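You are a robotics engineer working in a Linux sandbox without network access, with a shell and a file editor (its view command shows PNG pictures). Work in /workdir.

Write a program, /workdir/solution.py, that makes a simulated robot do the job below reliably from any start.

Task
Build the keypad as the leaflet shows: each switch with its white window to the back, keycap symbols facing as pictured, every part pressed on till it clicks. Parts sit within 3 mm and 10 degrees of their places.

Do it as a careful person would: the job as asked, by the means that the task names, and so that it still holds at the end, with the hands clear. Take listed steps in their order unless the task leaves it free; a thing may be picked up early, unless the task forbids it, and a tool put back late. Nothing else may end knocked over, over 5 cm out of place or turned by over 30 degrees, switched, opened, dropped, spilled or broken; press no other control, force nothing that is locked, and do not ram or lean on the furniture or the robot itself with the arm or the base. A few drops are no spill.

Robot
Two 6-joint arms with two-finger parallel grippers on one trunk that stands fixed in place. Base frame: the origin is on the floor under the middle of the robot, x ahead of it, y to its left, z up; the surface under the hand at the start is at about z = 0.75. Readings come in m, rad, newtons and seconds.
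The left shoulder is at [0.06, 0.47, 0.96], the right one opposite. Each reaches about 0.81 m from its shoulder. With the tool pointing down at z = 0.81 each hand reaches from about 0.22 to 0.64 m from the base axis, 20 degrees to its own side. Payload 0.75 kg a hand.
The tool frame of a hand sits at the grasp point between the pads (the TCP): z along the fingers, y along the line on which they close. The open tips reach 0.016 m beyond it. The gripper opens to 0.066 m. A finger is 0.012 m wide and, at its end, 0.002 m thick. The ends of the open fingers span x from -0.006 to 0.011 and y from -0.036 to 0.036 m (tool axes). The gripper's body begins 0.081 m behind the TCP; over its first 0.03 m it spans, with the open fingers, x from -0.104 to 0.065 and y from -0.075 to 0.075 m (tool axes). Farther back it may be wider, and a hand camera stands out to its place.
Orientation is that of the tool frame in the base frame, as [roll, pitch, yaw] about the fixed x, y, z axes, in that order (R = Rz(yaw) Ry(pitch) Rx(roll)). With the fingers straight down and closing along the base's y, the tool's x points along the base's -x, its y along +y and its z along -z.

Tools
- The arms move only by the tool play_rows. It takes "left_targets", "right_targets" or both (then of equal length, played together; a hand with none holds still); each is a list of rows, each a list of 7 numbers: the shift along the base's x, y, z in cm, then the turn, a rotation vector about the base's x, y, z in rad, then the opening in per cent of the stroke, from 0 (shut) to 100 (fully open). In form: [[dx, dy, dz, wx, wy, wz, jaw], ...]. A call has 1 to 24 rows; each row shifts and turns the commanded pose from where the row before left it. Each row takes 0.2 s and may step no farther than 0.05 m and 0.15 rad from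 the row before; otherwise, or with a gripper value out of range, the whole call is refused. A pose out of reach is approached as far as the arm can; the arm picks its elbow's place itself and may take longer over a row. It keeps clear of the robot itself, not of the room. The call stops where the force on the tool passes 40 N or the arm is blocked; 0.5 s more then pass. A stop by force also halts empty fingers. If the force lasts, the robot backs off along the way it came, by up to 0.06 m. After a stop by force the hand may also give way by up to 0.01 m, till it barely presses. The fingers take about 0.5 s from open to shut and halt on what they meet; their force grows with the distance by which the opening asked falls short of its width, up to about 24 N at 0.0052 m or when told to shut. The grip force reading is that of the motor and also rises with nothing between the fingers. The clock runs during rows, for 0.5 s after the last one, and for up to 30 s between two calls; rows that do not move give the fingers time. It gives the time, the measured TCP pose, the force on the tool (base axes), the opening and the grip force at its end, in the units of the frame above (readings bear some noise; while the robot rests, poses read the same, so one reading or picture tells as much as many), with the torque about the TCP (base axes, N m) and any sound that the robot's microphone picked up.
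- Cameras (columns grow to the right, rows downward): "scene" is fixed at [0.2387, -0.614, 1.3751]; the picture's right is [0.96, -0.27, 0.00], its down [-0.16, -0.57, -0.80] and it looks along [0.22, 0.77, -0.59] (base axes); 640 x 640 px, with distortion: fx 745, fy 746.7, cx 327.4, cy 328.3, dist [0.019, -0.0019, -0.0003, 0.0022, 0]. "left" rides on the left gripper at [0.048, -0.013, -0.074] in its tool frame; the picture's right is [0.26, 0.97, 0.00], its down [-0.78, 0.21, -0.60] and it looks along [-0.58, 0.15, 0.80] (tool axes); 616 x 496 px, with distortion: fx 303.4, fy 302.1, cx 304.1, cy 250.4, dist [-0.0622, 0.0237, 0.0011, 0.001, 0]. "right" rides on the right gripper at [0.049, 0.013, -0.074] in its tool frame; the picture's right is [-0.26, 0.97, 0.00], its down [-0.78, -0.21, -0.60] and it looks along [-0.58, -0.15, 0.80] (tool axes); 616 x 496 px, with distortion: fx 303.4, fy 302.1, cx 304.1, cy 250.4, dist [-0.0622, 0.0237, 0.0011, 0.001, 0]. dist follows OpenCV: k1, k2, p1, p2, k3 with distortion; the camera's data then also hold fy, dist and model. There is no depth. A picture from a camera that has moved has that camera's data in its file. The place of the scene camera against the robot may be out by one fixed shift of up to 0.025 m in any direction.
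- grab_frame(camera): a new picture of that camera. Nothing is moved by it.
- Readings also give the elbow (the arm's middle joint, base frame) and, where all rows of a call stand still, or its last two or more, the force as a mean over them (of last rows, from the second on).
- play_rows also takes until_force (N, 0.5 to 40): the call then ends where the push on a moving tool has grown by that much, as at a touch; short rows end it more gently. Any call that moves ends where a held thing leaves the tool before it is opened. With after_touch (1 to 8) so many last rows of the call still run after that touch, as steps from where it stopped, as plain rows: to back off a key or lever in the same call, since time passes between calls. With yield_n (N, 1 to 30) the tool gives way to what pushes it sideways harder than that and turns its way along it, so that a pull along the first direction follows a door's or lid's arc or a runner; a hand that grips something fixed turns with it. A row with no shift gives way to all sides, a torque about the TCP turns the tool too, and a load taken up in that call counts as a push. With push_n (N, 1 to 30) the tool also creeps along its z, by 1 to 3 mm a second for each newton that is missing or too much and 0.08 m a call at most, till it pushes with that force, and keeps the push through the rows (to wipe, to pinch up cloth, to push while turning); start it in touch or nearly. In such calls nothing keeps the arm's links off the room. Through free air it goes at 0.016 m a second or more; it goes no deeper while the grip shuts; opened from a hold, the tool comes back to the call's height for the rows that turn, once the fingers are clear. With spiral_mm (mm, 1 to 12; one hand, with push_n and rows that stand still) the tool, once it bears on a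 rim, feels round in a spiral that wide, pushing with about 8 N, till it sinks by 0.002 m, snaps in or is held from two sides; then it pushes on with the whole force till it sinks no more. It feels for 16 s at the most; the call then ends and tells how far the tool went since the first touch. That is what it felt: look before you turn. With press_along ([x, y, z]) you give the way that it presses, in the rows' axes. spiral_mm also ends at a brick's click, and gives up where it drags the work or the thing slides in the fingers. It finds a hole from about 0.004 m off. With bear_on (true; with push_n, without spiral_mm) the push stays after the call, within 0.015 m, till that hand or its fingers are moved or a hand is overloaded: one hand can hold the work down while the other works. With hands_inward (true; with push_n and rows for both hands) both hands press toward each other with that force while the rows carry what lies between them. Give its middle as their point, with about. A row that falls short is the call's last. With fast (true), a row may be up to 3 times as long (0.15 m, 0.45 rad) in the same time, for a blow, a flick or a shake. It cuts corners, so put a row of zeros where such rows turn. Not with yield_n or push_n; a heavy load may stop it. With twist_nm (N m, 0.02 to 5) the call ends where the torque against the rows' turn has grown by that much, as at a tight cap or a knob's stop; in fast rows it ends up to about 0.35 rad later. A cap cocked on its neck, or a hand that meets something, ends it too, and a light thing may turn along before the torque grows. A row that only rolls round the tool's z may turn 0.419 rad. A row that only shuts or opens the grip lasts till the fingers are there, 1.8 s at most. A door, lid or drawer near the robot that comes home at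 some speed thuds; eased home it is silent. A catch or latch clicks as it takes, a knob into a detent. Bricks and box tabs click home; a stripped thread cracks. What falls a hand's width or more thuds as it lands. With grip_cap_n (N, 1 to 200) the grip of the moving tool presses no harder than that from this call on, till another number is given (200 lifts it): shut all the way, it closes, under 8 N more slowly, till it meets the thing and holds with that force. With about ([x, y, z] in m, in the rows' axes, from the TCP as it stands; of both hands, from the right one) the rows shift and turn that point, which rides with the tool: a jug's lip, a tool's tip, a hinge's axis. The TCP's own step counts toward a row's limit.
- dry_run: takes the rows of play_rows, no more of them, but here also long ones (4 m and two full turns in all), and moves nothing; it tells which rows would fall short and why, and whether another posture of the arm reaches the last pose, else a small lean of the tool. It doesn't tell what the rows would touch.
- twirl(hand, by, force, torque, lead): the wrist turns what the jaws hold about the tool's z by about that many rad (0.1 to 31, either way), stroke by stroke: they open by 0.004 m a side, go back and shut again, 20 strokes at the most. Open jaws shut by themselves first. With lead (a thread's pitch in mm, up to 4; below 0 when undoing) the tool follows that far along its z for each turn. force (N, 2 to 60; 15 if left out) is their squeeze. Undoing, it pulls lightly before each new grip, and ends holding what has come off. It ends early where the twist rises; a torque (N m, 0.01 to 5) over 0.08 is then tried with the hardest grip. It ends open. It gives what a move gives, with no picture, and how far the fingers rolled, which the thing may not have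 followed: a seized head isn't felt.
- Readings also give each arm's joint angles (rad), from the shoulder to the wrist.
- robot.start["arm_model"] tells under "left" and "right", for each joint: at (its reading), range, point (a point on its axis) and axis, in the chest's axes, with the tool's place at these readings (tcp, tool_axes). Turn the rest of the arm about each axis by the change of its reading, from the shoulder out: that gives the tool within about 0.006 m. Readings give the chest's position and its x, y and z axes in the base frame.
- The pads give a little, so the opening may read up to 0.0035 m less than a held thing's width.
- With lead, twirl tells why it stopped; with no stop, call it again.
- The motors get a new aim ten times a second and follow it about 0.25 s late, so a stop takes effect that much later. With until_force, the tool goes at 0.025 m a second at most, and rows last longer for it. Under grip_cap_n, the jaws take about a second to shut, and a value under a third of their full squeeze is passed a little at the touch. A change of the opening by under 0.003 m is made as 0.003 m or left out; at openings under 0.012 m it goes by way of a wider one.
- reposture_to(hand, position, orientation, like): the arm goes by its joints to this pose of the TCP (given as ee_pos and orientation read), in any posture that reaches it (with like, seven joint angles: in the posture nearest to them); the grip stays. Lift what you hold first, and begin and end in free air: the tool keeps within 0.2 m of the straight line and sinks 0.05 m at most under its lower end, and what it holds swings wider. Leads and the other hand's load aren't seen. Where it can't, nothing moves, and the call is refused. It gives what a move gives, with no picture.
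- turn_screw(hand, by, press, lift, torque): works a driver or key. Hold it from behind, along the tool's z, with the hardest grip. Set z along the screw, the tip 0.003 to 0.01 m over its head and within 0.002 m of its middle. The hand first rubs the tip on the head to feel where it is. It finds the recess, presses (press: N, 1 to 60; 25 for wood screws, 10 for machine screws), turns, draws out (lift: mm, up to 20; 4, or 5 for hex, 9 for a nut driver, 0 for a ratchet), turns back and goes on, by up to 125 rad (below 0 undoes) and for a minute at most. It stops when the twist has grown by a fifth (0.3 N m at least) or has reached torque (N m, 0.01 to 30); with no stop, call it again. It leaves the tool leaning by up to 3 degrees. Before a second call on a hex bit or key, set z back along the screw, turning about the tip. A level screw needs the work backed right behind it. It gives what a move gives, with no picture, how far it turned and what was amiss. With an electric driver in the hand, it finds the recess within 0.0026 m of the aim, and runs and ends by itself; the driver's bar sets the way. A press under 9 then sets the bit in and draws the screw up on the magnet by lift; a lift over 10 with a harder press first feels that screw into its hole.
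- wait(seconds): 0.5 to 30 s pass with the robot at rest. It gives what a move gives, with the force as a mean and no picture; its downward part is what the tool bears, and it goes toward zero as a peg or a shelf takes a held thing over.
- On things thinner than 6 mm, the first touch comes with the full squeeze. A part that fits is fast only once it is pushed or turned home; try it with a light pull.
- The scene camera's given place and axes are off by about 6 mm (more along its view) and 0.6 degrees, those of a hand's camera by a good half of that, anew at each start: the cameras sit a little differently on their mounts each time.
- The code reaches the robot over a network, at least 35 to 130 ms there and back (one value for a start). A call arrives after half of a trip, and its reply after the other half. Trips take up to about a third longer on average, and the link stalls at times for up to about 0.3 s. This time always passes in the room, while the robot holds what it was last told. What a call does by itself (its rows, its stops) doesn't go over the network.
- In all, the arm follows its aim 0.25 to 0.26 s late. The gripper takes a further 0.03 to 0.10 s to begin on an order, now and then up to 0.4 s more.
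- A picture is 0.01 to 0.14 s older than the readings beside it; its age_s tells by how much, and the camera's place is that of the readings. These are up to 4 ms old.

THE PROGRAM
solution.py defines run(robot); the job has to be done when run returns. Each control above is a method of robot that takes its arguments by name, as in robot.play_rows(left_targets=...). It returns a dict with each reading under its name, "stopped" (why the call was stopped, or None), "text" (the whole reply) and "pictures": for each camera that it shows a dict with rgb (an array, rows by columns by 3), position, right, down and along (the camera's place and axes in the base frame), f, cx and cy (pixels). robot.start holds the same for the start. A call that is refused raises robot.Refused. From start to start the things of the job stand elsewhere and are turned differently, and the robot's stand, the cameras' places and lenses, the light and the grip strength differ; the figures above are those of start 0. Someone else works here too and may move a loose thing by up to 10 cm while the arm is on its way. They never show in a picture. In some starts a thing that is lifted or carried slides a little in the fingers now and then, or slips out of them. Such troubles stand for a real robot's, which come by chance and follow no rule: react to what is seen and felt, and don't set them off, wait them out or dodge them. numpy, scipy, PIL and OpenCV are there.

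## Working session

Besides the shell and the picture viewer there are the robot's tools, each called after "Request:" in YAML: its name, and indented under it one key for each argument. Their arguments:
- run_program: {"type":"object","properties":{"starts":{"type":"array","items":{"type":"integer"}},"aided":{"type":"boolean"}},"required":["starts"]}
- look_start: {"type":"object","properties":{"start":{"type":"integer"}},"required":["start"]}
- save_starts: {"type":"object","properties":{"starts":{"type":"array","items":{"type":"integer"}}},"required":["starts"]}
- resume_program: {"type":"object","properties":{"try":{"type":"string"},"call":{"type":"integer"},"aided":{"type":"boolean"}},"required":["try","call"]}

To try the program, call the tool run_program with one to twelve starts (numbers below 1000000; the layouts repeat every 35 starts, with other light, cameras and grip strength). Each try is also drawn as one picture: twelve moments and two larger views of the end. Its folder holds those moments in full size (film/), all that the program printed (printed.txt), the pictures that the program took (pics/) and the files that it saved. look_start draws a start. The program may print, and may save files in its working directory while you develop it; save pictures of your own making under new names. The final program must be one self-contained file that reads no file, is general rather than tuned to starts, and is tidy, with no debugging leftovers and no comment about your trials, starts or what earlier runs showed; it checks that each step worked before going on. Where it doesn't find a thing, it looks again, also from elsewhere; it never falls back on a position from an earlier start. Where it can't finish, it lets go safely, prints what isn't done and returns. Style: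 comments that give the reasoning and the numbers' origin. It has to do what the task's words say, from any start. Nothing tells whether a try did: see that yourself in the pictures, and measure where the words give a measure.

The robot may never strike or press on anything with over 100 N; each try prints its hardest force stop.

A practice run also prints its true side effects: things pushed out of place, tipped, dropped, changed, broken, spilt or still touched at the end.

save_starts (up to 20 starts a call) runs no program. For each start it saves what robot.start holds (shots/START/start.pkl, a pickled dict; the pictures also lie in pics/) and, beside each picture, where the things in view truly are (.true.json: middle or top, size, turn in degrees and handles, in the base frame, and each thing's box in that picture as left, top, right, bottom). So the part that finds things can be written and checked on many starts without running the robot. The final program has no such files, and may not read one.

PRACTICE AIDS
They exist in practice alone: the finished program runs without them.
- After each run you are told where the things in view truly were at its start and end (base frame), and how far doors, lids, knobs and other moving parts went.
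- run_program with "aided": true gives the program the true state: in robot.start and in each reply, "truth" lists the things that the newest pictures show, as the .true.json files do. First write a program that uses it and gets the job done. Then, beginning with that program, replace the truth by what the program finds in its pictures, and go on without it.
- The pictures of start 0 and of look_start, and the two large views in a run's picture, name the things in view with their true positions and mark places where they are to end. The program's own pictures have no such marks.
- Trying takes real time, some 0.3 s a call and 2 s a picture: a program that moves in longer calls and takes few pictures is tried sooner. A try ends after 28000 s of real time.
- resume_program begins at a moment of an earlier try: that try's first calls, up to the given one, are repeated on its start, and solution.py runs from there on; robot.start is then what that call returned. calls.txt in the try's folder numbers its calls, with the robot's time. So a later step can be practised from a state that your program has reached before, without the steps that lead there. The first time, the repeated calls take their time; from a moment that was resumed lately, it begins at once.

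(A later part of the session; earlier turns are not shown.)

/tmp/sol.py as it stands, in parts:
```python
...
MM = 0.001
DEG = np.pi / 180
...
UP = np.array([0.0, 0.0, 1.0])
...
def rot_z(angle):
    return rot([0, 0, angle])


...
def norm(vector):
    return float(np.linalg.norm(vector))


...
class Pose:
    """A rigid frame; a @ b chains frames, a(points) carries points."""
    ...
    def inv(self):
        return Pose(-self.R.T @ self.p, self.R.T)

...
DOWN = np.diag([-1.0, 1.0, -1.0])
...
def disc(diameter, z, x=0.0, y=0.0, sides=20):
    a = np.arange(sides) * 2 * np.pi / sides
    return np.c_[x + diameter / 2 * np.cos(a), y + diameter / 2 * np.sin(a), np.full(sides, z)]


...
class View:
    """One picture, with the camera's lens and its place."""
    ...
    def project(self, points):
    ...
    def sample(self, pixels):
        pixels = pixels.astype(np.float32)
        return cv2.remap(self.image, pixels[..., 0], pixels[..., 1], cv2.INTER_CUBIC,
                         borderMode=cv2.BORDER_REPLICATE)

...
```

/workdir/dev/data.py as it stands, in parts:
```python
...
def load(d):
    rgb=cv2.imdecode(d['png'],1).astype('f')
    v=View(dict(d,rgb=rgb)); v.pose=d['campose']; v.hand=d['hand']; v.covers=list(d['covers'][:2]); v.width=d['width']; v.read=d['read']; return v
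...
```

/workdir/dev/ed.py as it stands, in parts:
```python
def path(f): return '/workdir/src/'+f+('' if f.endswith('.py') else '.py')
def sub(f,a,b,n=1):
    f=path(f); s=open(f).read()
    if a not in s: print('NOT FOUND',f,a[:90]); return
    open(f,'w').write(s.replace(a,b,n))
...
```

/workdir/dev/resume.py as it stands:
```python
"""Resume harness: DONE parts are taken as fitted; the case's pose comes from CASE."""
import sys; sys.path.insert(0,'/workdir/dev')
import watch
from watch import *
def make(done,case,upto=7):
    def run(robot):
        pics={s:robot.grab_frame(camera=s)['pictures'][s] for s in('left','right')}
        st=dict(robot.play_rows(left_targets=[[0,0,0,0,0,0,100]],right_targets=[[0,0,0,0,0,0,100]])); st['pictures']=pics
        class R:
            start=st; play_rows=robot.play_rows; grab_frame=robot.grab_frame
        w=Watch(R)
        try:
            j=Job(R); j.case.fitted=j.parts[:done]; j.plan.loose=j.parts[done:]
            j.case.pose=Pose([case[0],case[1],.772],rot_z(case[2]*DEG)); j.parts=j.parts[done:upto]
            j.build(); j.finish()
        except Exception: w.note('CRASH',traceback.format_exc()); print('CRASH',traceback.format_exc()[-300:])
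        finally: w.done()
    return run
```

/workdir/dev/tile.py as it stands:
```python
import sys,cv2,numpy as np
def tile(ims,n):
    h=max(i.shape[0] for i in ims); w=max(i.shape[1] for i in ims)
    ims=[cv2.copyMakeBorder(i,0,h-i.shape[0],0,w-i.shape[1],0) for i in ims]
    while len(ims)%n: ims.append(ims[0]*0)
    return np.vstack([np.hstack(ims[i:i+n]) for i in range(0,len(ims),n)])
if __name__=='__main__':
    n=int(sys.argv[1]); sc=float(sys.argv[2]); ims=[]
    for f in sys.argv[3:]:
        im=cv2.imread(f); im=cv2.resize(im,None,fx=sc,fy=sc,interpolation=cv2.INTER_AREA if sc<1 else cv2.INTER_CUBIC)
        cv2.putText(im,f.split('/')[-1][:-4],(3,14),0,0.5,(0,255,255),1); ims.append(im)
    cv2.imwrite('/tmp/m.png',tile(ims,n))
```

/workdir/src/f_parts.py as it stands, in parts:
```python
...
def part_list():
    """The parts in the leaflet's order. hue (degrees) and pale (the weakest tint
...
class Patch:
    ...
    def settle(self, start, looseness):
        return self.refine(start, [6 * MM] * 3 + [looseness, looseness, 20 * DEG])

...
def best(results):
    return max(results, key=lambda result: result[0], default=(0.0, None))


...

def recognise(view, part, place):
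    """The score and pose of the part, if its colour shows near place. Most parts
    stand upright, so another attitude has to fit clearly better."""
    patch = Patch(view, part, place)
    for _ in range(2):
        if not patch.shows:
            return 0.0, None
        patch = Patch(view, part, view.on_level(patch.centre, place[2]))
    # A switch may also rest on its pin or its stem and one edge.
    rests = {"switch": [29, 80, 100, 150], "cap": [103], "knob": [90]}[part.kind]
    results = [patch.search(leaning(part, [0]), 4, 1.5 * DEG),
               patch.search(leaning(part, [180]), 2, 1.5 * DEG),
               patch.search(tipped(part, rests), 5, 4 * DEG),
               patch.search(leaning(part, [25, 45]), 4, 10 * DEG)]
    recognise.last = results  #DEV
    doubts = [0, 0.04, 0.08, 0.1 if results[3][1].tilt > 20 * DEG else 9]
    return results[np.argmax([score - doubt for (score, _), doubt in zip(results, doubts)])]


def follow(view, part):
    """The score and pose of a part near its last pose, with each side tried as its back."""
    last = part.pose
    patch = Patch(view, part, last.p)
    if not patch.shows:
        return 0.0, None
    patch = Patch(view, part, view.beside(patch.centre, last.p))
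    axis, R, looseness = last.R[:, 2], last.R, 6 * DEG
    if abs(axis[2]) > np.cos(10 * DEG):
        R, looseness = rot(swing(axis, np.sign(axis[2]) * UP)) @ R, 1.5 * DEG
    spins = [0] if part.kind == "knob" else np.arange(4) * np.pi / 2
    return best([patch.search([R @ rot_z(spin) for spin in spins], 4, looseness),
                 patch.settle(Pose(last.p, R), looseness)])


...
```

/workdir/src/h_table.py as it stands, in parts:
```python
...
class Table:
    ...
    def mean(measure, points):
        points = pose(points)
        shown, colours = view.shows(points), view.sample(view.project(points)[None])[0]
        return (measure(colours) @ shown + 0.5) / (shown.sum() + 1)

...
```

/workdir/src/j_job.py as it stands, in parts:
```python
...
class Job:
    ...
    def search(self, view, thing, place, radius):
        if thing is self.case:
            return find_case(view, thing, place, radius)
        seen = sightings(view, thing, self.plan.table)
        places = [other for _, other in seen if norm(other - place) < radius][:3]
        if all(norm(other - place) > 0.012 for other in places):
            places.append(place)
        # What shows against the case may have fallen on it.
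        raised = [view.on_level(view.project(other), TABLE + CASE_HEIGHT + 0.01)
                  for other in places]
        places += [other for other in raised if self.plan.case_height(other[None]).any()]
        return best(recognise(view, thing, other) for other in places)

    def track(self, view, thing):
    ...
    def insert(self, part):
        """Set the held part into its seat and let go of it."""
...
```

```bash
cd /workdir && cat > dev/bore3.py <<'E'
import sys; sys.path.insert(0,'/workdir/dev')
from data import *
from j_job import *
K=pickle.load(open('/tmp/knobs.pkl','rb')); B=[b for b in pickle.load(open('/tmp/k174.pkl','rb')) if b[1]>1.3]
def contrast(view,pose):
    eye=pose.inv()(view.pose.p); end=np.sign(eye[2]); facing=(abs(eye[2])-7.7*MM)/norm(eye)
    steps=np.arange(-2,2.1,.5)
    centres=np.array(list(itertools.product(steps,steps,[7.7*end])))
    def level(diams):
        rings=np.vstack([disc(d,0,sides=24) for d in diams])
        px=view.project(pose((centres[:,None]+rings)*MM))
        return view.sample(px).mean(2).reshape(len(centres),len(diams),8,3).mean((1,3))
    inner=level([2,3.5,5]).mean(1); outer=level([10,11.5,13])
    c=np.log((np.sort(outer,1)[:,0]+2)/(inner+2))
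    k=c.argmax()
    return c[k],np.median(outer[k]),facing,np.log((outer[40].max()+2)/(outer[40].min()+2))
A=[]
for run,i,w,s,pose,d in K:
    c=contrast(load(d),pose); A.append((c[0],run,i,round(s,2),round(pose.tilt/DEG),d['truth'].get('knob',{}).get('tilt'),np.round(c[1:],2).tolist()))
A.sort(reverse=True)
for a in A[:25]: print(round(a[0],2),*a[1:])
print(np.percentile([a[0] for a in A],[5,25,50,75,90,95]).round(2).tolist())
for n,s,p,d in B: print(n,round(p.tilt/DEG),np.round(contrast(View(d),p),2).tolist(),end=' | ')
E
python dev/bore3.py
```

```text
0.42 046_start148 104 1.56 0 0 [13.4, 0.93, 2.15]
0.22 043_start138 113 1.53 0 0 [14.84, 0.93, 2.36]
0.2 033_start38 134 1.44 34 90 [26.5, 0.48, 1.38]
0.19 037_start118 89 1.59 0 0 [8.68, 0.92, 1.77]
0.17 033_start38 125 1.32 46 90 [19.75, 0.31, 1.28]
0.16 033_start38 126 1.01 48 90 [11.95, 0.31, 1.42]
0.14 033_start38 127 0.91 48 90 [7.24, 0.23, 1.01]
0.13 047_start151 86 1.06 51 90 [4.5, 0.88, 0.92]
0.13 043_start144 84 1.56 1 0 [11.72, 0.88, 0.28]
0.13 034_start62 90 1.24 0 0 [5.66, 0.85, 0.12]
0.13 041_start139 120 1.2 32 32 [2.16, 0.49, 0.25]
0.09 034_start43 118 1.57 0 0 [10.67, 0.86, 0.88]
0.09 037_start119 86 1.59 0 0 [2.38, 0.87, 0.31]
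0.08 037_start107 83 1.49 1 0 [24.29, 0.91, 0.41]
0.07 032_start55 197 1.6 0 0 [3.26, 0.88, 1.29]
0.07 046_start62 94 1.38 0 0 [9.24, 0.87, 0.12]
0.07 041_start124 103 1.44 0 0 [5.29, 0.88, 0.26]
0.06 033_start38 109 1.42 0 0 [4.56, 0.89, 0.4]
0.06 038_start133 115 1.59 1 0 [11.79, 0.9, 0.35]
0.06 036_start94 93 0.92 0 0 [1.84, 0.89, 1.44]
0.06 037_start120 76 1.5 0 0 [6.49, 0.84, 0.24]
0.06 041_start139 119 1.45 32 32 [1.81, 0.55, 0.3]
0.05 043_start145 88 1.54 1 0 [8.7, 0.89, 0.83]
0.05 034_start62 93 1.34 0 0 [0.59, 0.92, 1.74]
0.05 047_start151 92 1.48 1 0 [7.1, 0.88, 0.48]
[-0.5, -0.17, -0.09, -0.03, 0.02, 0.06]
442 93 [0.23, 1.86, 0.29, 0.44] | 444 88 [0.59, 2.23, 0.72, 0.17] | 446 91 [0.44, 1.88, 0.81, 0.24] | 462 0 [1.43, 13.7, 0.87, 0.68] | 464 0 [1.28, 9.82, 0.89, 0.38] | 466 1 [1.03, 7.92, 0.87, 0.67] | 563 0 [1.83, 13.16, 0.87, 0.18] | 565 0 [1.5, 13.43, 0.89, 0.51] | 567 1 [1.04, 8.91, 0.85, 0.73] | 664 0 [1.89, 14.38, 0.87, 0.22] | 666 0 [1.64, 16.35, 0.89, 0.33] | 668 0 [1.39, 11.38, 0.85, 0.54] | 756 0 [1.82, 13.52, 0.87, 0.2] | 758 0 [1.28, 11.36, 0.89, 0.54] | 760 0 [0.99, 8.12, 0.86, 0.78] | 849 0 [1.93, 14.52, 0.88, 0.24] | 851 0 [1.38, 11.68, 0.89, 0.62] | 853 0 [0.94, 7.3, 0.86, 0.72] | 940 0 [1.86, 13.64, 0.87, 0.17] | 942 0 [1.55, 14.48, 0.89, 0.49] | 944 0 [1.35, 11.76, 0.86, 0.56] | 1036 0 [1.87, 14.62, 0.87, 0.24] | 1038 0 [1.5, 12.77, 0.89, 0.48] | 1040 0 [1.06, 8.98, 0.86, 0.75] | 1137 0 [1.78, 14.5, 0.87, 0.22] | 1139 0 [1.57, 13.98, 0.89, 0.5] | 1141 0 [1.23, 10.28, 0.86, 0.75] | 1230 0 [1.99, 15.52, 0.88, 0.19] | 1232 0 [1.48, 11.82, 0.89, 0.54] | 1234 1 [0.99, 8.82, 0.86, 0.68] | 1328 0 [1.94, 14.81, 0.87, 0.19] | 1330 1 [1.58, 14.84, 0.89, 0.47] | 1332 0 [0.98, 9.14, 0.86, 0.87] | 1426 1 [2.09, 17.92, 0.86, 0.16] | 1428 1 [1.69, 12.02, 0.88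, 0.31] | 1430 0 [1.02, 9.37, 0.86, 0.78] | 
```

```bash
cd /workdir && cat src/a_geometry.py | sed -n 1,91p; cat dev/ed.py; grep -n "56[0-9]\b" runs/049_start174/calls.txt | head -5; sed -n 500,520p runs/049_start174/calls.txt | cut -c1-150
```

```text
import copy
import itertools
import re

import cv2
import numpy as np
from scipy.spatial.transform import Rotation

MM = 0.001
DEG = np.pi / 180
TABLE = 0.75
UP = np.array([0.0, 0.0, 1.0])


# ---------------------------------------------------------------- geometry

def rot(vector):
    return cv2.Rodrigues(np.asarray(vector, float))[0]


def rot_x(angle):
    return rot([angle, 0, 0])


def rot_y(angle):
    return rot([0, angle, 0])


def rot_z(angle):
    return rot([0, 0, angle])


def rotvec(matrix):
    return Rotation.from_matrix(matrix).as_rotvec()


def norm(vector):
    return float(np.linalg.norm(vector))


def wrap(angle):
    return (angle + np.pi) % (2 * np.pi) - np.pi


def swing(a, b):
    """The shortest turn, as a rotation vector, from unit vector a to b."""
    axis = np.cross(a, b)
    return axis * np.arctan2(norm(axis), a @ b) / max(norm(axis), 1e-12)


class Pose:
    """A rigid frame; a @ b chains frames, a(points) carries points."""

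    def __init__(self, p=(0, 0, 0), R=np.eye(3)):
        self.p = np.array(p, float)
        self.R = np.array(R, float)

    def __matmul__(self, other):
        return Pose(self(other.p), self.R @ other.R)

    def __call__(self, points):
        return np.asarray(points) @ self.R.T + self.p

    def inv(self):
        return Pose(-self.R.T @ self.p, self.R.T)

    def moved(self, shift, turn=(0, 0, 0)):
        """Shifted, and turned about its own origin, in the parent's axes."""
        return Pose(self.p + shift, rot(turn) @ self.R)

    def minus(self, other):
        """The shift and turn for which other.moved() gives this frame."""
        return np.r_[self.p - other.p, rotvec(self.R @ other.R.T)]

    @property
    def yaw(self):
        return np.arctan2(self.R[1, 0] - self.R[0, 1], self.R[0, 0] + self.R[1, 1])

    @property
    def tilt(self):
        return np.arccos(np.clip(self.R[2, 2], -1, 1))


DOWN = np.diag([-1.0, 1.0, -1.0])


def pointing(yaw, lean=0.0, roll=0.0):
    """Tool axes with the camera looking toward yaw and the fingers leant that way."""
    return rot_z(yaw) @ rot_y(-lean) @ rot_x(roll) @ DOWN


def path(f): return '/workdir/src/'+f+('' if f.endswith('.py') else '.py')
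def sub(f,a,b,n=1):
    f=path(f); s=open(f).read()
    if a not in s: print('NOT FOUND',f,a[:90]); return
    open(f,'w').write(s.replace(a,b,n))
def between(f,a,b,new):
    f=path(f); s=open(f).read()
    if a not in s: print('NOT FOUND',f,a[:90]); return
    i=s.index(a); j=s.index(b,i) if b else len(s); open(f,'w').write(s[:i]+new+s[j:])
394:394 560.8 s play_rows
395:395 563.1 s play_rows
396:396 563.1 s grab_frame
397:397 567.1 s play_rows
398:398 567.1 s grab_frame
500 696.9 s play_rows
501 700.1 s play_rows
502 700.1 s grab_frame
503 702.7 s play_rows
504 703.8 s play_rows
505 705.3 s play_rows
506 706.2 s play_rows
507 707.2 s play_rows
508 708.0 s play_rows
509 709.1 s play_rows
510 710.9 s play_rows
511 713.2 s play_rows
512 713.3 s grab_frame
513 717.5 s play_rows
514 717.6 s grab_frame
515 719.5 s play_rows
516 719.5 s grab_frame
517 720.7 s play_rows
518 720.8 s grab_frame
519 722.0 s play_rows
520 723.1 s play_rows
```

```bash
cd /workdir/dev && python - <<'E'
from ed import *
sub('f_parts','''def recognise(view, part, place):''','''def which_end(view, knob, pose):
    """The knob's pose with its bore at the right end, which its outline does not tell.
    A bore is darker than all round it, by some 0.6 of the face's brightness; a shadow
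    across the plain top gives up to 0.2. Where neither end is clear, it lies as before."""
    flip = Pose(R=DOWN)
    top_seen = pose if pose.inv()(view.pose.p)[2] > 0 else pose @ flip
    middles = np.array(list(itertools.product(*[np.arange(-2, 2.1, 0.5) * MM] * 2, [knob.top])))

    def sectors(diameters):
        """The brightness of eight sectors of these circles, about each middle."""
        circles = np.vstack([disc(diameter, 0, sides=24) for diameter in diameters]) * MM
        image = view.sample(view.project(top_seen(middles[:, None] + circles)))
        return image.reshape(len(middles), len(diameters), 8, -1).mean((1, 3))

    inner, outer = sectors([2, 3.5, 5]).mean(1), sectors([10, 11.5, 13])
    lit = np.median(outer)
    hollow = (outer.min(1) - inner).max() / (lit + 1)
    eye = top_seen.inv()(view.pose.p) - knob.top * UP
    facing = eye[2] / norm(eye)
    which_end.last = hollow, lit, facing, outer[len(outer) // 2].min() / max(lit, 0.1)  #DEV
    if facing > 0.3 and hollow > 0.33:
        return top_seen @ flip
    if facing > 0.5 and hollow < 0.15 and outer[len(outer) // 2].min() > max(0.6 * lit, 2):
        return top_seen
    before = UP if knob.pose is None else knob.pose.R[:, 2]
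    return pose if pose.R[:, 2] @ before > 0 else pose @ flip


def recognise(view, part, place):''')
sub('j_job','''        return best(recognise(view, thing, other) for other in places)
''','''        return best(recognise(view, thing, other) for other in places)
''')
sub('f_parts','''    return results[np.argmax([score - doubt for (score, _), doubt in zip(results, doubts)])]
''','''    score, pose = results[np.argmax([fitted[0] - doubt for fitted, doubt in zip(results, doubts)])]
    return score, which_end(view, part, pose) if part.kind == "knob" else pose
''')
sub('f_parts','''    return best([patch.search([R @ rot_z(spin) for spin in spins], 4, looseness),
                 patch.settle(Pose(last.p, R), looseness)])
''','''    score, pose = best([patch.search([R @ rot_z(spin) for spin in spins], 4, looseness),
                        patch.settle(Pose(last.p, R), looseness)])
    return score, which_end(view, part, pose) if part.kind == "knob" else pose
''')
E
cat > bore4.py <<'E'
import sys; sys.path.insert(0,'/workdir/dev')
from data import *
from j_job import *
K=pickle.load(open('/tmp/knobs.pkl','rb')); B=[b for b in pickle.load(open('/tmp/k174.pkl','rb')) if b[1]>1.3]
knob=part_list()[-1]; A=[]; plain=0; n=0
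for run,i,w,s,pose,d in K:
    v=load(d); t=d['truth'].get('knob',{}).get('tilt')
    knob.pose=Pose(R=DOWN); p=which_end(v,knob,pose); c=which_end.last
    if t==0 and s>1.2: n+=1; plain+=p.tilt<1
    A.append((c[0],run,i,round(s,2),round(pose.tilt/DEG),t,np.round(c[1:],2).tolist()))
A.sort(reverse=True)
for a in A[:12]: print(round(a[0],2),*a[1:])
print('told plain',plain,'of',n)
knob.pose=None
for n,s,p,d in B: q=which_end(View(d),knob,p); print(n,round(q.tilt/DEG),np.round(which_end.last,2).tolist(),end=' | ')
E
python bore4.py
```

```text
0.17 033_start38 134 1.44 34 90 [19.74, 0.49, 0.57]
0.16 046_start148 104 1.56 0 0 [11.02, 0.99, 0.23]
0.15 041_start139 120 1.2 32 32 [2.14, 0.5, 0.79]
0.14 034_start62 90 1.24 0 0 [5.39, 0.89, 0.96]
0.13 047_start151 86 1.06 51 90 [4.03, 0.93, 0.55]
0.12 043_start144 84 1.56 1 0 [11.39, 0.93, 0.81]
0.11 033_start38 126 1.01 48 90 [11.1, 0.31, 0.59]
0.1 037_start119 86 1.59 0 0 [2.62, 0.9, 0.7]
0.1 037_start118 89 1.59 0 0 [6.11, 0.96, 0.2]
0.09 033_start38 125 1.32 46 90 [18.73, 0.32, 0.56]
0.09 033_start38 127 0.91 48 90 [8.45, 0.23, 0.52]
0.08 034_start43 118 1.57 0 0 [10.55, 0.9, 0.79]
told plain 228 of 288
442 87 [0.23, 1.64, 0.3, 0.49] | 444 88 [0.57, 2.2, 0.75, 0.82] | 446 91 [0.48, 1.81, 0.86, 0.85] | 462 180 [0.6, 11.79, 0.91, 0.66] | 464 180 [0.7, 9.93, 0.94, 0.88] | 466 179 [0.54, 6.88, 0.92, 0.66] | 563 180 [0.88, 12.61, 0.91, 0.95] | 565 180 [0.69, 12.5, 0.94, 0.79] | 567 179 [0.49, 8.06, 0.91, 0.58] | 664 180 [0.88, 13.42, 0.91, 0.96] | 666 180 [0.77, 15.49, 0.93, 0.88] | 668 180 [0.64, 10.75, 0.91, 0.69] | 756 180 [0.86, 13.03, 0.91, 0.95] | 758 180 [0.62, 10.74, 0.94, 0.72] | 760 180 [0.53, 6.82, 0.92, 0.56] | 849 180 [0.88, 13.85, 0.92, 0.95] | 851 180 [0.66, 10.38, 0.94, 0.72] | 853 180 [0.54, 6.08, 0.92, 0.62]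 | 940 180 [0.88, 13.19, 0.91, 0.96] | 942 180 [0.69, 13.53, 0.94, 0.76] | 944 180 [0.59, 10.74, 0.91, 0.65] | 1036 180 [0.85, 13.78, 0.91, 0.93] | 1038 180 [0.71, 11.96, 0.94, 0.8] | 1040 180 [0.52, 7.59, 0.91, 0.56] | 1137 180 [0.86, 13.88, 0.91, 0.95] | 1139 180 [0.7, 12.88, 0.94, 0.76] | 1141 180 [0.55, 9.39, 0.92, 0.57] | 1230 180 [0.9, 14.86, 0.92, 0.96] | 1232 180 [0.69, 11.22, 0.94, 0.76] | 1234 179 [0.5, 7.53, 0.92, 0.61] | 1328 180 [0.87, 14.05, 0.91, 0.94] | 1330 179 [0.68, 13.57, 0.94, 0.77] | 1332 180 [0.45, 8.27, 0.91, 0.46] | 1426 179 [0.9, 17.24, 0.9, 0.97] | 1428 179 [0.82, 11.38, 0.93, 0.9] | 1430 180 [0.47, 8.22, 0.92, 0.49] | 
```

```bash
cd /workdir && python - <<'E'
import glob,os
calls=[int(l.split()[0]) for l in open('runs/049_start174/calls.txt') if 'grab_frame' in l]
pics=sorted(int(os.path.basename(f).split('_')[0]) for f in glob.glob('runs/049_start174/pics/*.png'))
pics=[p for p in pics if p]
print(len(calls),len(pics))
m=dict(zip(pics,calls)); print({k:m[k] for k in (388,440,442,444,446,462,464,466,563) if k in m})
E
cd dev && python - <<'E'
from ed import *
sub('f_parts','facing > 0.3 and hollow > 0.33','facing > 0.3 and hollow > 0.3')
sub('f_parts','''A bore is darker than all round it, by some 0.6 of the face's brightness; a shadow
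    across the plain top gives up to 0.2. Where''','''A bore is darker than all round it, by half the face's brightness or more; a shadow
    across the plain top gives under 0.2. Where''')
E
grep -n "class R" -A3 resume.py; cat ../runs/049_start174/pics/440_left.json
```

```text
350 350
{388: 346, 440: 396, 442: 398, 444: 400, 446: 402, 462: 417, 464: 419, 466: 421, 563: 514}
9:        class R:
10-            start=st; play_rows=robot.play_rows; grab_frame=robot.grab_frame
11-        w=Watch(R)
12-        try:
{"position": [0.3416, 0.2256, 0.9603], "right": [0.0942, 0.9954, 0.0115], "down": [0.7917, -0.0819, 0.6054], "along": [0.6036, -0.048, -0.7958], "f": 303.4, "cx": 304.1, "cy": 250.4, "fy": 302.1, "dist": [-0.0622, 0.0237, 0.0011, 0.001, 0], "model": "radial", "age_s": 0.088}
```

```bash
cd /workdir && sed -i 's/grab_frame=robot.grab_frame$/grab_frame=robot.grab_frame; Refused=robot.Refused/' dev/resume.py && cat > solution.py <<'E'
import sys; sys.path.insert(0,'/workdir/dev'); import resume
run=resume.make(6,(0.37,0.19,0))
E
python -c "import solution"
```

```text
(no output)
```

Request:
resume_program:
  try: "049_start174"
  call: 514
  aided: true

```text
start 174: the program ran to its end; ended at 896 s after 110 calls; force stops 1, the hardest at 44 N; side effects: none; picture: runs/050_start174/film.png
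truly, at the start (base frame, m): keypad case middle [0.387, -0.028, 0.767], turned -45.0 degrees; blue key switch middle [0.318, 0.075, 0.759], turned -139.0 degrees; orange key switch middle [0.548, 0.149, 0.759], turned 161.0 degrees; purple key switch middle [0.49, 0.007, 0.759], turned 103.0 degrees; yellow keycap middle [0.53, 0.016, 0.755], turned -140.0 degrees; green keycap middle [0.282, -0.002, 0.755], turned -61.0 degrees; red keycap middle [0.482, -0.055, 0.755], turned -160.0 degrees; volume knob middle [0.37, -0.172, 0.762], turned -50.0 degrees; keycap rack middle [0.449, -0.22, 0.755], turned -90.0 degrees; switch rack middle [0.449, 0.1, 0.755], turned -90.0 degrees; leaflet middle [0.672, -0.093, 0.883], turned -92.0 degrees; fuse middle [0.457, -0.403, 0.77], turned -90.0 degrees; preamp valve middle [0.527, -0.403, 0.789], turned -90.0 degrees; fuse cap middle [0.457, -0.455, 0.78], turned -90.0 degrees; yellow power lead middle [0.283, 0.397, 0.752]; red patch lead middle [0.385, 0.397, 0.754]
truly, at the end (base frame, m): keypad case middle [0.423, 0.226, 0.767], turned -10.0 degrees; green keycap middle [0.405, 0.229, 0.784], turned -9.0 degrees; red keycap middle [0.423, 0.225, 0.784], turned -10.0 degrees; volume knob middle [0.459, 0.22, 0.782], turned -143.0 degrees; pilot lamp lens middle [0.457, -0.507, 0.778], turned -90.0 degrees; fuse cap middle [0.457, -0.455, 0.78], turned -90.0 degrees; fuse middle [0.457, -0.403, 0.77], turned -90.0 degrees; pedalboard middle [0.52, 0.57, 0.797], turned -90.0 degrees; preamp valve middle [0.527, -0.507, 0.789], turned -90.0 degrees; preamp valve middle [0.527, -0.455, 0.789], turned -90.0 degrees; preamp valve middle [0.527, -0.403, 0.789], turned -90.0 degrees; valve rack middle [0.527, -0.455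, 0.76], turned -90.0 degrees; power valve middle [0.599, -0.507, 0.8], turned -90.0 degrees; rectifier valve middle [0.599, -0.455, 0.804], turned -90.0 degrees; power valve middle [0.599, -0.403, 0.8], turned -90.0 degrees; amplifier chassis middle [0.517, -0.74, 0.815], turned -90.0 degrees
The keypad is built.
```

```bash
cd /workdir && cut -c1-190 runs/050_start174/out.txt
```

```text
732s v4 calibrated left [ 97.5  98.5 106.4] [0.6 0.6 0.6 0.5 0.6] 1
749s v9 calibrated right [ 96.9  99.3 106.5] [0.8 1.2 1.  0.9 1.2] 1
749s v9 survey leaflet 0.584 knob:13,297,189 case:9,151,540
766s v10 spot case 0.67 [424.2 220.7 775.2] y-10 T3 ERR [-0.8 -3.3  3.2] y-0 T0
766s v10 level right [-3.   0.9  0. ] -2.34
779s v11 spot case 0.81 [428.1 223.5 772.3] y-15 T1 ERR [ 3.1 -0.5  0.3] y-5 T0
779s v11 level left [-0.4 -0.4  0. ] -0.24
779s v11 survey leaflet 0.584 knob:12,299,187 case:7,552,548
779s v11 builder [0.  2.4]
796s v12 spot case 0.8 [428.3 222.8 771.7] y-15 T0 ERR [ 3.3 -1.2 -0.3] y-5 T0
800s v13 spot knob 1.51 [341.1 160.5 759. ] y-34 T180 ERR [ 2.1 -0.5  1. ] y-25 T180
800s v13 ferry knob 13.2 left y78/l42 -> [300.  30. 750.] y30/l-35
804s v14 track knob 1.54 [342.7 161.4 758.3] y-59 T179 ERR [3.7 0.4 0.3] y-50 T180
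806s v15 track knob 1.61 [341.3 155.4 761.2] y60 T179 ERR [ 2.3 -5.6  3.2] y69 T180
808s v15 gripped knob 20.8 [-0.  -0.4 -0.6]
816s v15 set down knob [ 1.2 -0.7  1.9] [-6.6  7.3  8. ] 101.86
822s v16 spot knob 1.57 [307.9  28.3 761.1] y-63 T92 ERR [2.9 0.3 0.1] y-6 T90
822s v16 ferry knob 1.6 left y27/l35 -> [340. 120. 750.] y-90/l-35
826s v17 track knob 1.57 [308.8  26.4 762.8] y-58 T92 ERR [ 3.8 -1.6  1.8] y-1 T90
827s v18 track knob 1.49 [308.2  26.  763.1] y-58 T92 ERR [ 3.2 -2.   2.1] y-1 T90
831s v18 gripped knob 20.8 [0.6 0.5 1.9]
841s v18 set down knob [-0.9  0.7 -2. ] [-5.8  9.5  7.2] 21.69
847s v19 spot knob 1.68 [336.4 119.6 757.2] y-0 T0 ERR [ 0.4 -1.4 -0.8] y-178 T0
850s v20 track knob 1.67 [338.3 119.8 756.8] y4 T1 ERR [ 2.3 -1.2 -1.2] y-174 T0
851s v21 track knob 1.51 [337.4 120.1 756. ] y6 T0 ERR [ 1.4 -0.9 -2. ] y-172 T0
854s v21 floor 0.81 [-6.9  7.9 15.8]
860s v21 gripped knob 20.8 [-0.1  0.5  0.4]
864s v22 in hand knob 1.32 [-2.   0.1 -2.2] [-0.1 -1.3]
864s v22 track case 0.66 [428.4 227.4 771.5] y-15 T1 ERR [ 3.4  3.4 -0.5] y-5 T0
864s v22 gauge [ 1.8 -7.7 63.8] [ 0.9 -2.1 -0.7] TRUE [ 2.7 -6.4 64. ] y-128 T1 F [-1.4  0.2  1.5]
866s v23 in hand knob 0.95 [-2.   0.1 -2.2] [ 0.5 -1. ]
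866s v23 track case 0.65 [426.9 227.6 771.4] y-15 T2 ERR [ 1.9  3.6 -0.6] y-5 T0
866s v23 gauge [ 1.1 -0.9 27.2] [-0.5 -1.   0.2] TRUE [ 1.5  0.5 27. ] y-127 T2 F [ 1.3 -1.1  1.8]
868s v24 in hand knob 1.01 [-2.   0.1 -2.2] [0.5 0.8]
868s v24 track case 0.64 [426.4 227.7 772.4] y-15 T3 ERR [1.4 3.7 0.4] y-5 T0
868s v24 gauge [ 0.7  5.1 20.6] [ 1.3  0.5 -0.2] TRUE [ 1.4  6.6 21. ] y-128 T2 F [-4.9  4.8  7.4]
868s v24 rim 0.13
871s v25 in hand knob 0.97 [-1.9  0.2 -2.3] [0.8 0.6]
871s v25 track case 0.64 [426.9 227.8 771.8] y-15 T2 ERR [ 1.9  3.8 -0.2] y-5 T0
871s v25 gauge [ 0.1  0.5 25.5] [-0.8 -0.1  0.2] TRUE [ 0.3  1.3 25. ] y-128 T2 F [10.2 -5.9 -3.3]
872s v25 landed [-0.4  0.5 -0.2] [-5.2  2.3  3.7]
875s v25 landed [-0.6 -1.  -0.5] [-1.5  0.7  2.9]
878s v25 landed [-0.3 -0.9 -0.5] [-4.7  2.4  2.2]
881s v25 landed [ 0.8 -0.7 -0.7] [ 0.1 -0.5  4.1]
884s v25 landed [-0.2 -0.5 -1.1] [-0.6  0.8  1.6]
884s v26 in hand knob 0.97 [-1.7  0.1 -2.3] [0.1 1.5]
884s v26 track case 0.64 [426.  228.4 771.6] y-14 T2 ERR [ 2.   3.4 -0.4] y-4 T0
884s v26 gauge [ 0.5 -0.9 19.6] [-0.3  1.3 -0.6] TRUE [ 1.7 -0.5 20. ] y-132 T7 F [-0.6  0.8  1.6]
886s v26 press 14.0 [-2.8  0.2 13.5] [458.4 220.  777.7] SNAP
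892s v27 track case 0.64 [426.1 229.8 770.1] y-14 T1 ERR [ 3.1  3.8 -1.9] y-4 T0
892s v27 inspect knob 1.64 [-0. -0. -0.] [-0.5  1.5  1.2] TRUE [ 0.5  0.3 10. ] y-133 T0
892s v27 SEATED knob TRUE [ 0.5  0.3 10. ] y-133 T0
896s v27 MB 433
```

Request:
resume_program:
  try: "049_start174"
  call: 396
  aided: true

```text
start 174: the program ran to its end; ended at 713 s after 87 calls; force stops 1, the hardest at 44 N; side effects: none; picture: runs/051_start174/film.png
truly, at the start (base frame, m): keypad case middle [0.387, -0.028, 0.767], turned -45.0 degrees; blue key switch middle [0.318, 0.075, 0.759], turned -139.0 degrees; orange key switch middle [0.548, 0.149, 0.759], turned 161.0 degrees; purple key switch middle [0.49, 0.007, 0.759], turned 103.0 degrees; yellow keycap middle [0.53, 0.016, 0.755], turned -140.0 degrees; green keycap middle [0.282, -0.002, 0.755], turned -61.0 degrees; red keycap middle [0.482, -0.055, 0.755], turned -160.0 degrees; volume knob middle [0.37, -0.172, 0.762], turned -50.0 degrees; keycap rack middle [0.449, -0.22, 0.755], turned -90.0 degrees; switch rack middle [0.449, 0.1, 0.755], turned -90.0 degrees; leaflet middle [0.672, -0.093, 0.883], turned -92.0 degrees; fuse middle [0.457, -0.403, 0.77], turned -90.0 degrees; preamp valve middle [0.527, -0.403, 0.789], turned -90.0 degrees; fuse cap middle [0.457, -0.455, 0.78], turned -90.0 degrees; yellow power lead middle [0.283, 0.397, 0.752]; red patch lead middle [0.385, 0.397, 0.754]
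truly, at the end (base frame, m): keypad case middle [0.422, 0.226, 0.767], turned -9.0 degrees; green keycap middle [0.404, 0.229, 0.784], turned -9.0 degrees; red keycap middle [0.423, 0.226, 0.784], turned -9.0 degrees; volume knob middle [0.458, 0.22, 0.782], turned 66.0 degrees; pilot lamp lens middle [0.457, -0.507, 0.778], turned -90.0 degrees; fuse cap middle [0.457, -0.455, 0.78], turned -90.0 degrees; fuse middle [0.457, -0.403, 0.77], turned -90.0 degrees; pedalboard middle [0.52, 0.57, 0.797], turned -90.0 degrees; preamp valve middle [0.527, -0.507, 0.789], turned -90.0 degrees; preamp valve middle [0.527, -0.455, 0.789], turned -90.0 degrees; preamp valve middle [0.527, -0.403, 0.789], turned -90.0 degrees; valve rack middle [0.527, -0.455, 0.76], turned -90.0 degrees; power valve middle [0.599, -0.507, 0.8], turned -90.0 degrees; rectifier valve middle [0.599, -0.455, 0.804], turned -90.0 degrees; power valve middle [0.599, -0.403, 0.8], turned -90.0 degrees; amplifier chassis middle [0.517, -0.74, 0.815], turned -90.0 degrees
The keypad is built.
```

```bash
cd /workdir && python dev/build.py && python -c "import solution" && wc -l solution.py && awk 'length>100' solution.py | wc -l && grep -n "DEV\|note(" solution.py | head; python -m pyflakes solution.py 2>/dev/null | head; diff dev/good3.py solution.py; cp solution.py dev/good4.py
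```

```text
/workdir/solution.py 2144 lines; long: []
used once: ['__call__', '__matmul__']
2144 solution.py
0
1175:            self.note(plan)
1187:    def note(self, plan):
1652:        self.plan.table.note(Table.plan(view))
892a893,919
> def which_end(view, knob, pose):
>     """The knob's pose with its bore at the right end, which its outline does not tell.
>     A bore is darker than all round it, by half the face's brightness or more; a shadow
>     across the plain top gives under 0.2. Where neither end is clear, it lies as before."""
>     flip = Pose(R=DOWN)
>     top_seen = pose if pose.inv()(view.pose.p)[2] > 0 else pose @ flip
>     middles = np.array(list(itertools.product(*[np.arange(-2, 2.1, 0.5) * MM] * 2, [knob.top])))
> 
>     def sectors(diameters):
>         """The brightness of eight sectors of these circles, about each middle."""
>         circles = np.vstack([disc(diameter, 0, sides=24) for diameter in diameters]) * MM
>         image = view.sample(view.project(top_seen(middles[:, None] + circles)))
>         return image.reshape(len(middles), len(diameters), 8, -1).mean((1, 3))
> 
>     inner, outer = sectors([2, 3.5, 5]).mean(1), sectors([10, 11.5, 13])
>     lit = np.median(outer)
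>     hollow = (outer.min(1) - inner).max() / (lit + 1)
>     eye = top_seen.inv()(view.pose.p) - knob.top * UP
>     facing = eye[2] / norm(eye)
>     if facing > 0.3 and hollow > 0.3:
>         return top_seen @ flip
>     if facing > 0.5 and hollow < 0.15 and outer[len(outer) // 2].min() > max(0.6 * lit, 2):
>         return top_seen
>     before = UP if knob.pose is None else knob.pose.R[:, 2]
>     return pose if pose.R[:, 2] @ before > 0 else pose @ flip
> 
> 
908c935,936
<     return results[np.argmax([score - doubt for (score, _), doubt in zip(results, doubts)])]
---
>     score, pose = results[np.argmax([fitted[0] - doubt for fitted, doubt in zip(results, doubts)])]
>     return score, which_end(view, part, pose) if part.kind == "knob" else pose
922,923c950,952
<     return best([patch.search([R @ rot_z(spin) for spin in spins], 4, looseness),
<                  patch.settle(Pose(last.p, R), looseness)])
---
>     score, pose = best([patch.search([R @ rot_z(spin) for spin in spins], 4, looseness),
>                         patch.settle(Pose(last.p, R), looseness)])
>     return score, which_end(view, part, pose) if part.kind == "knob" else pose
```

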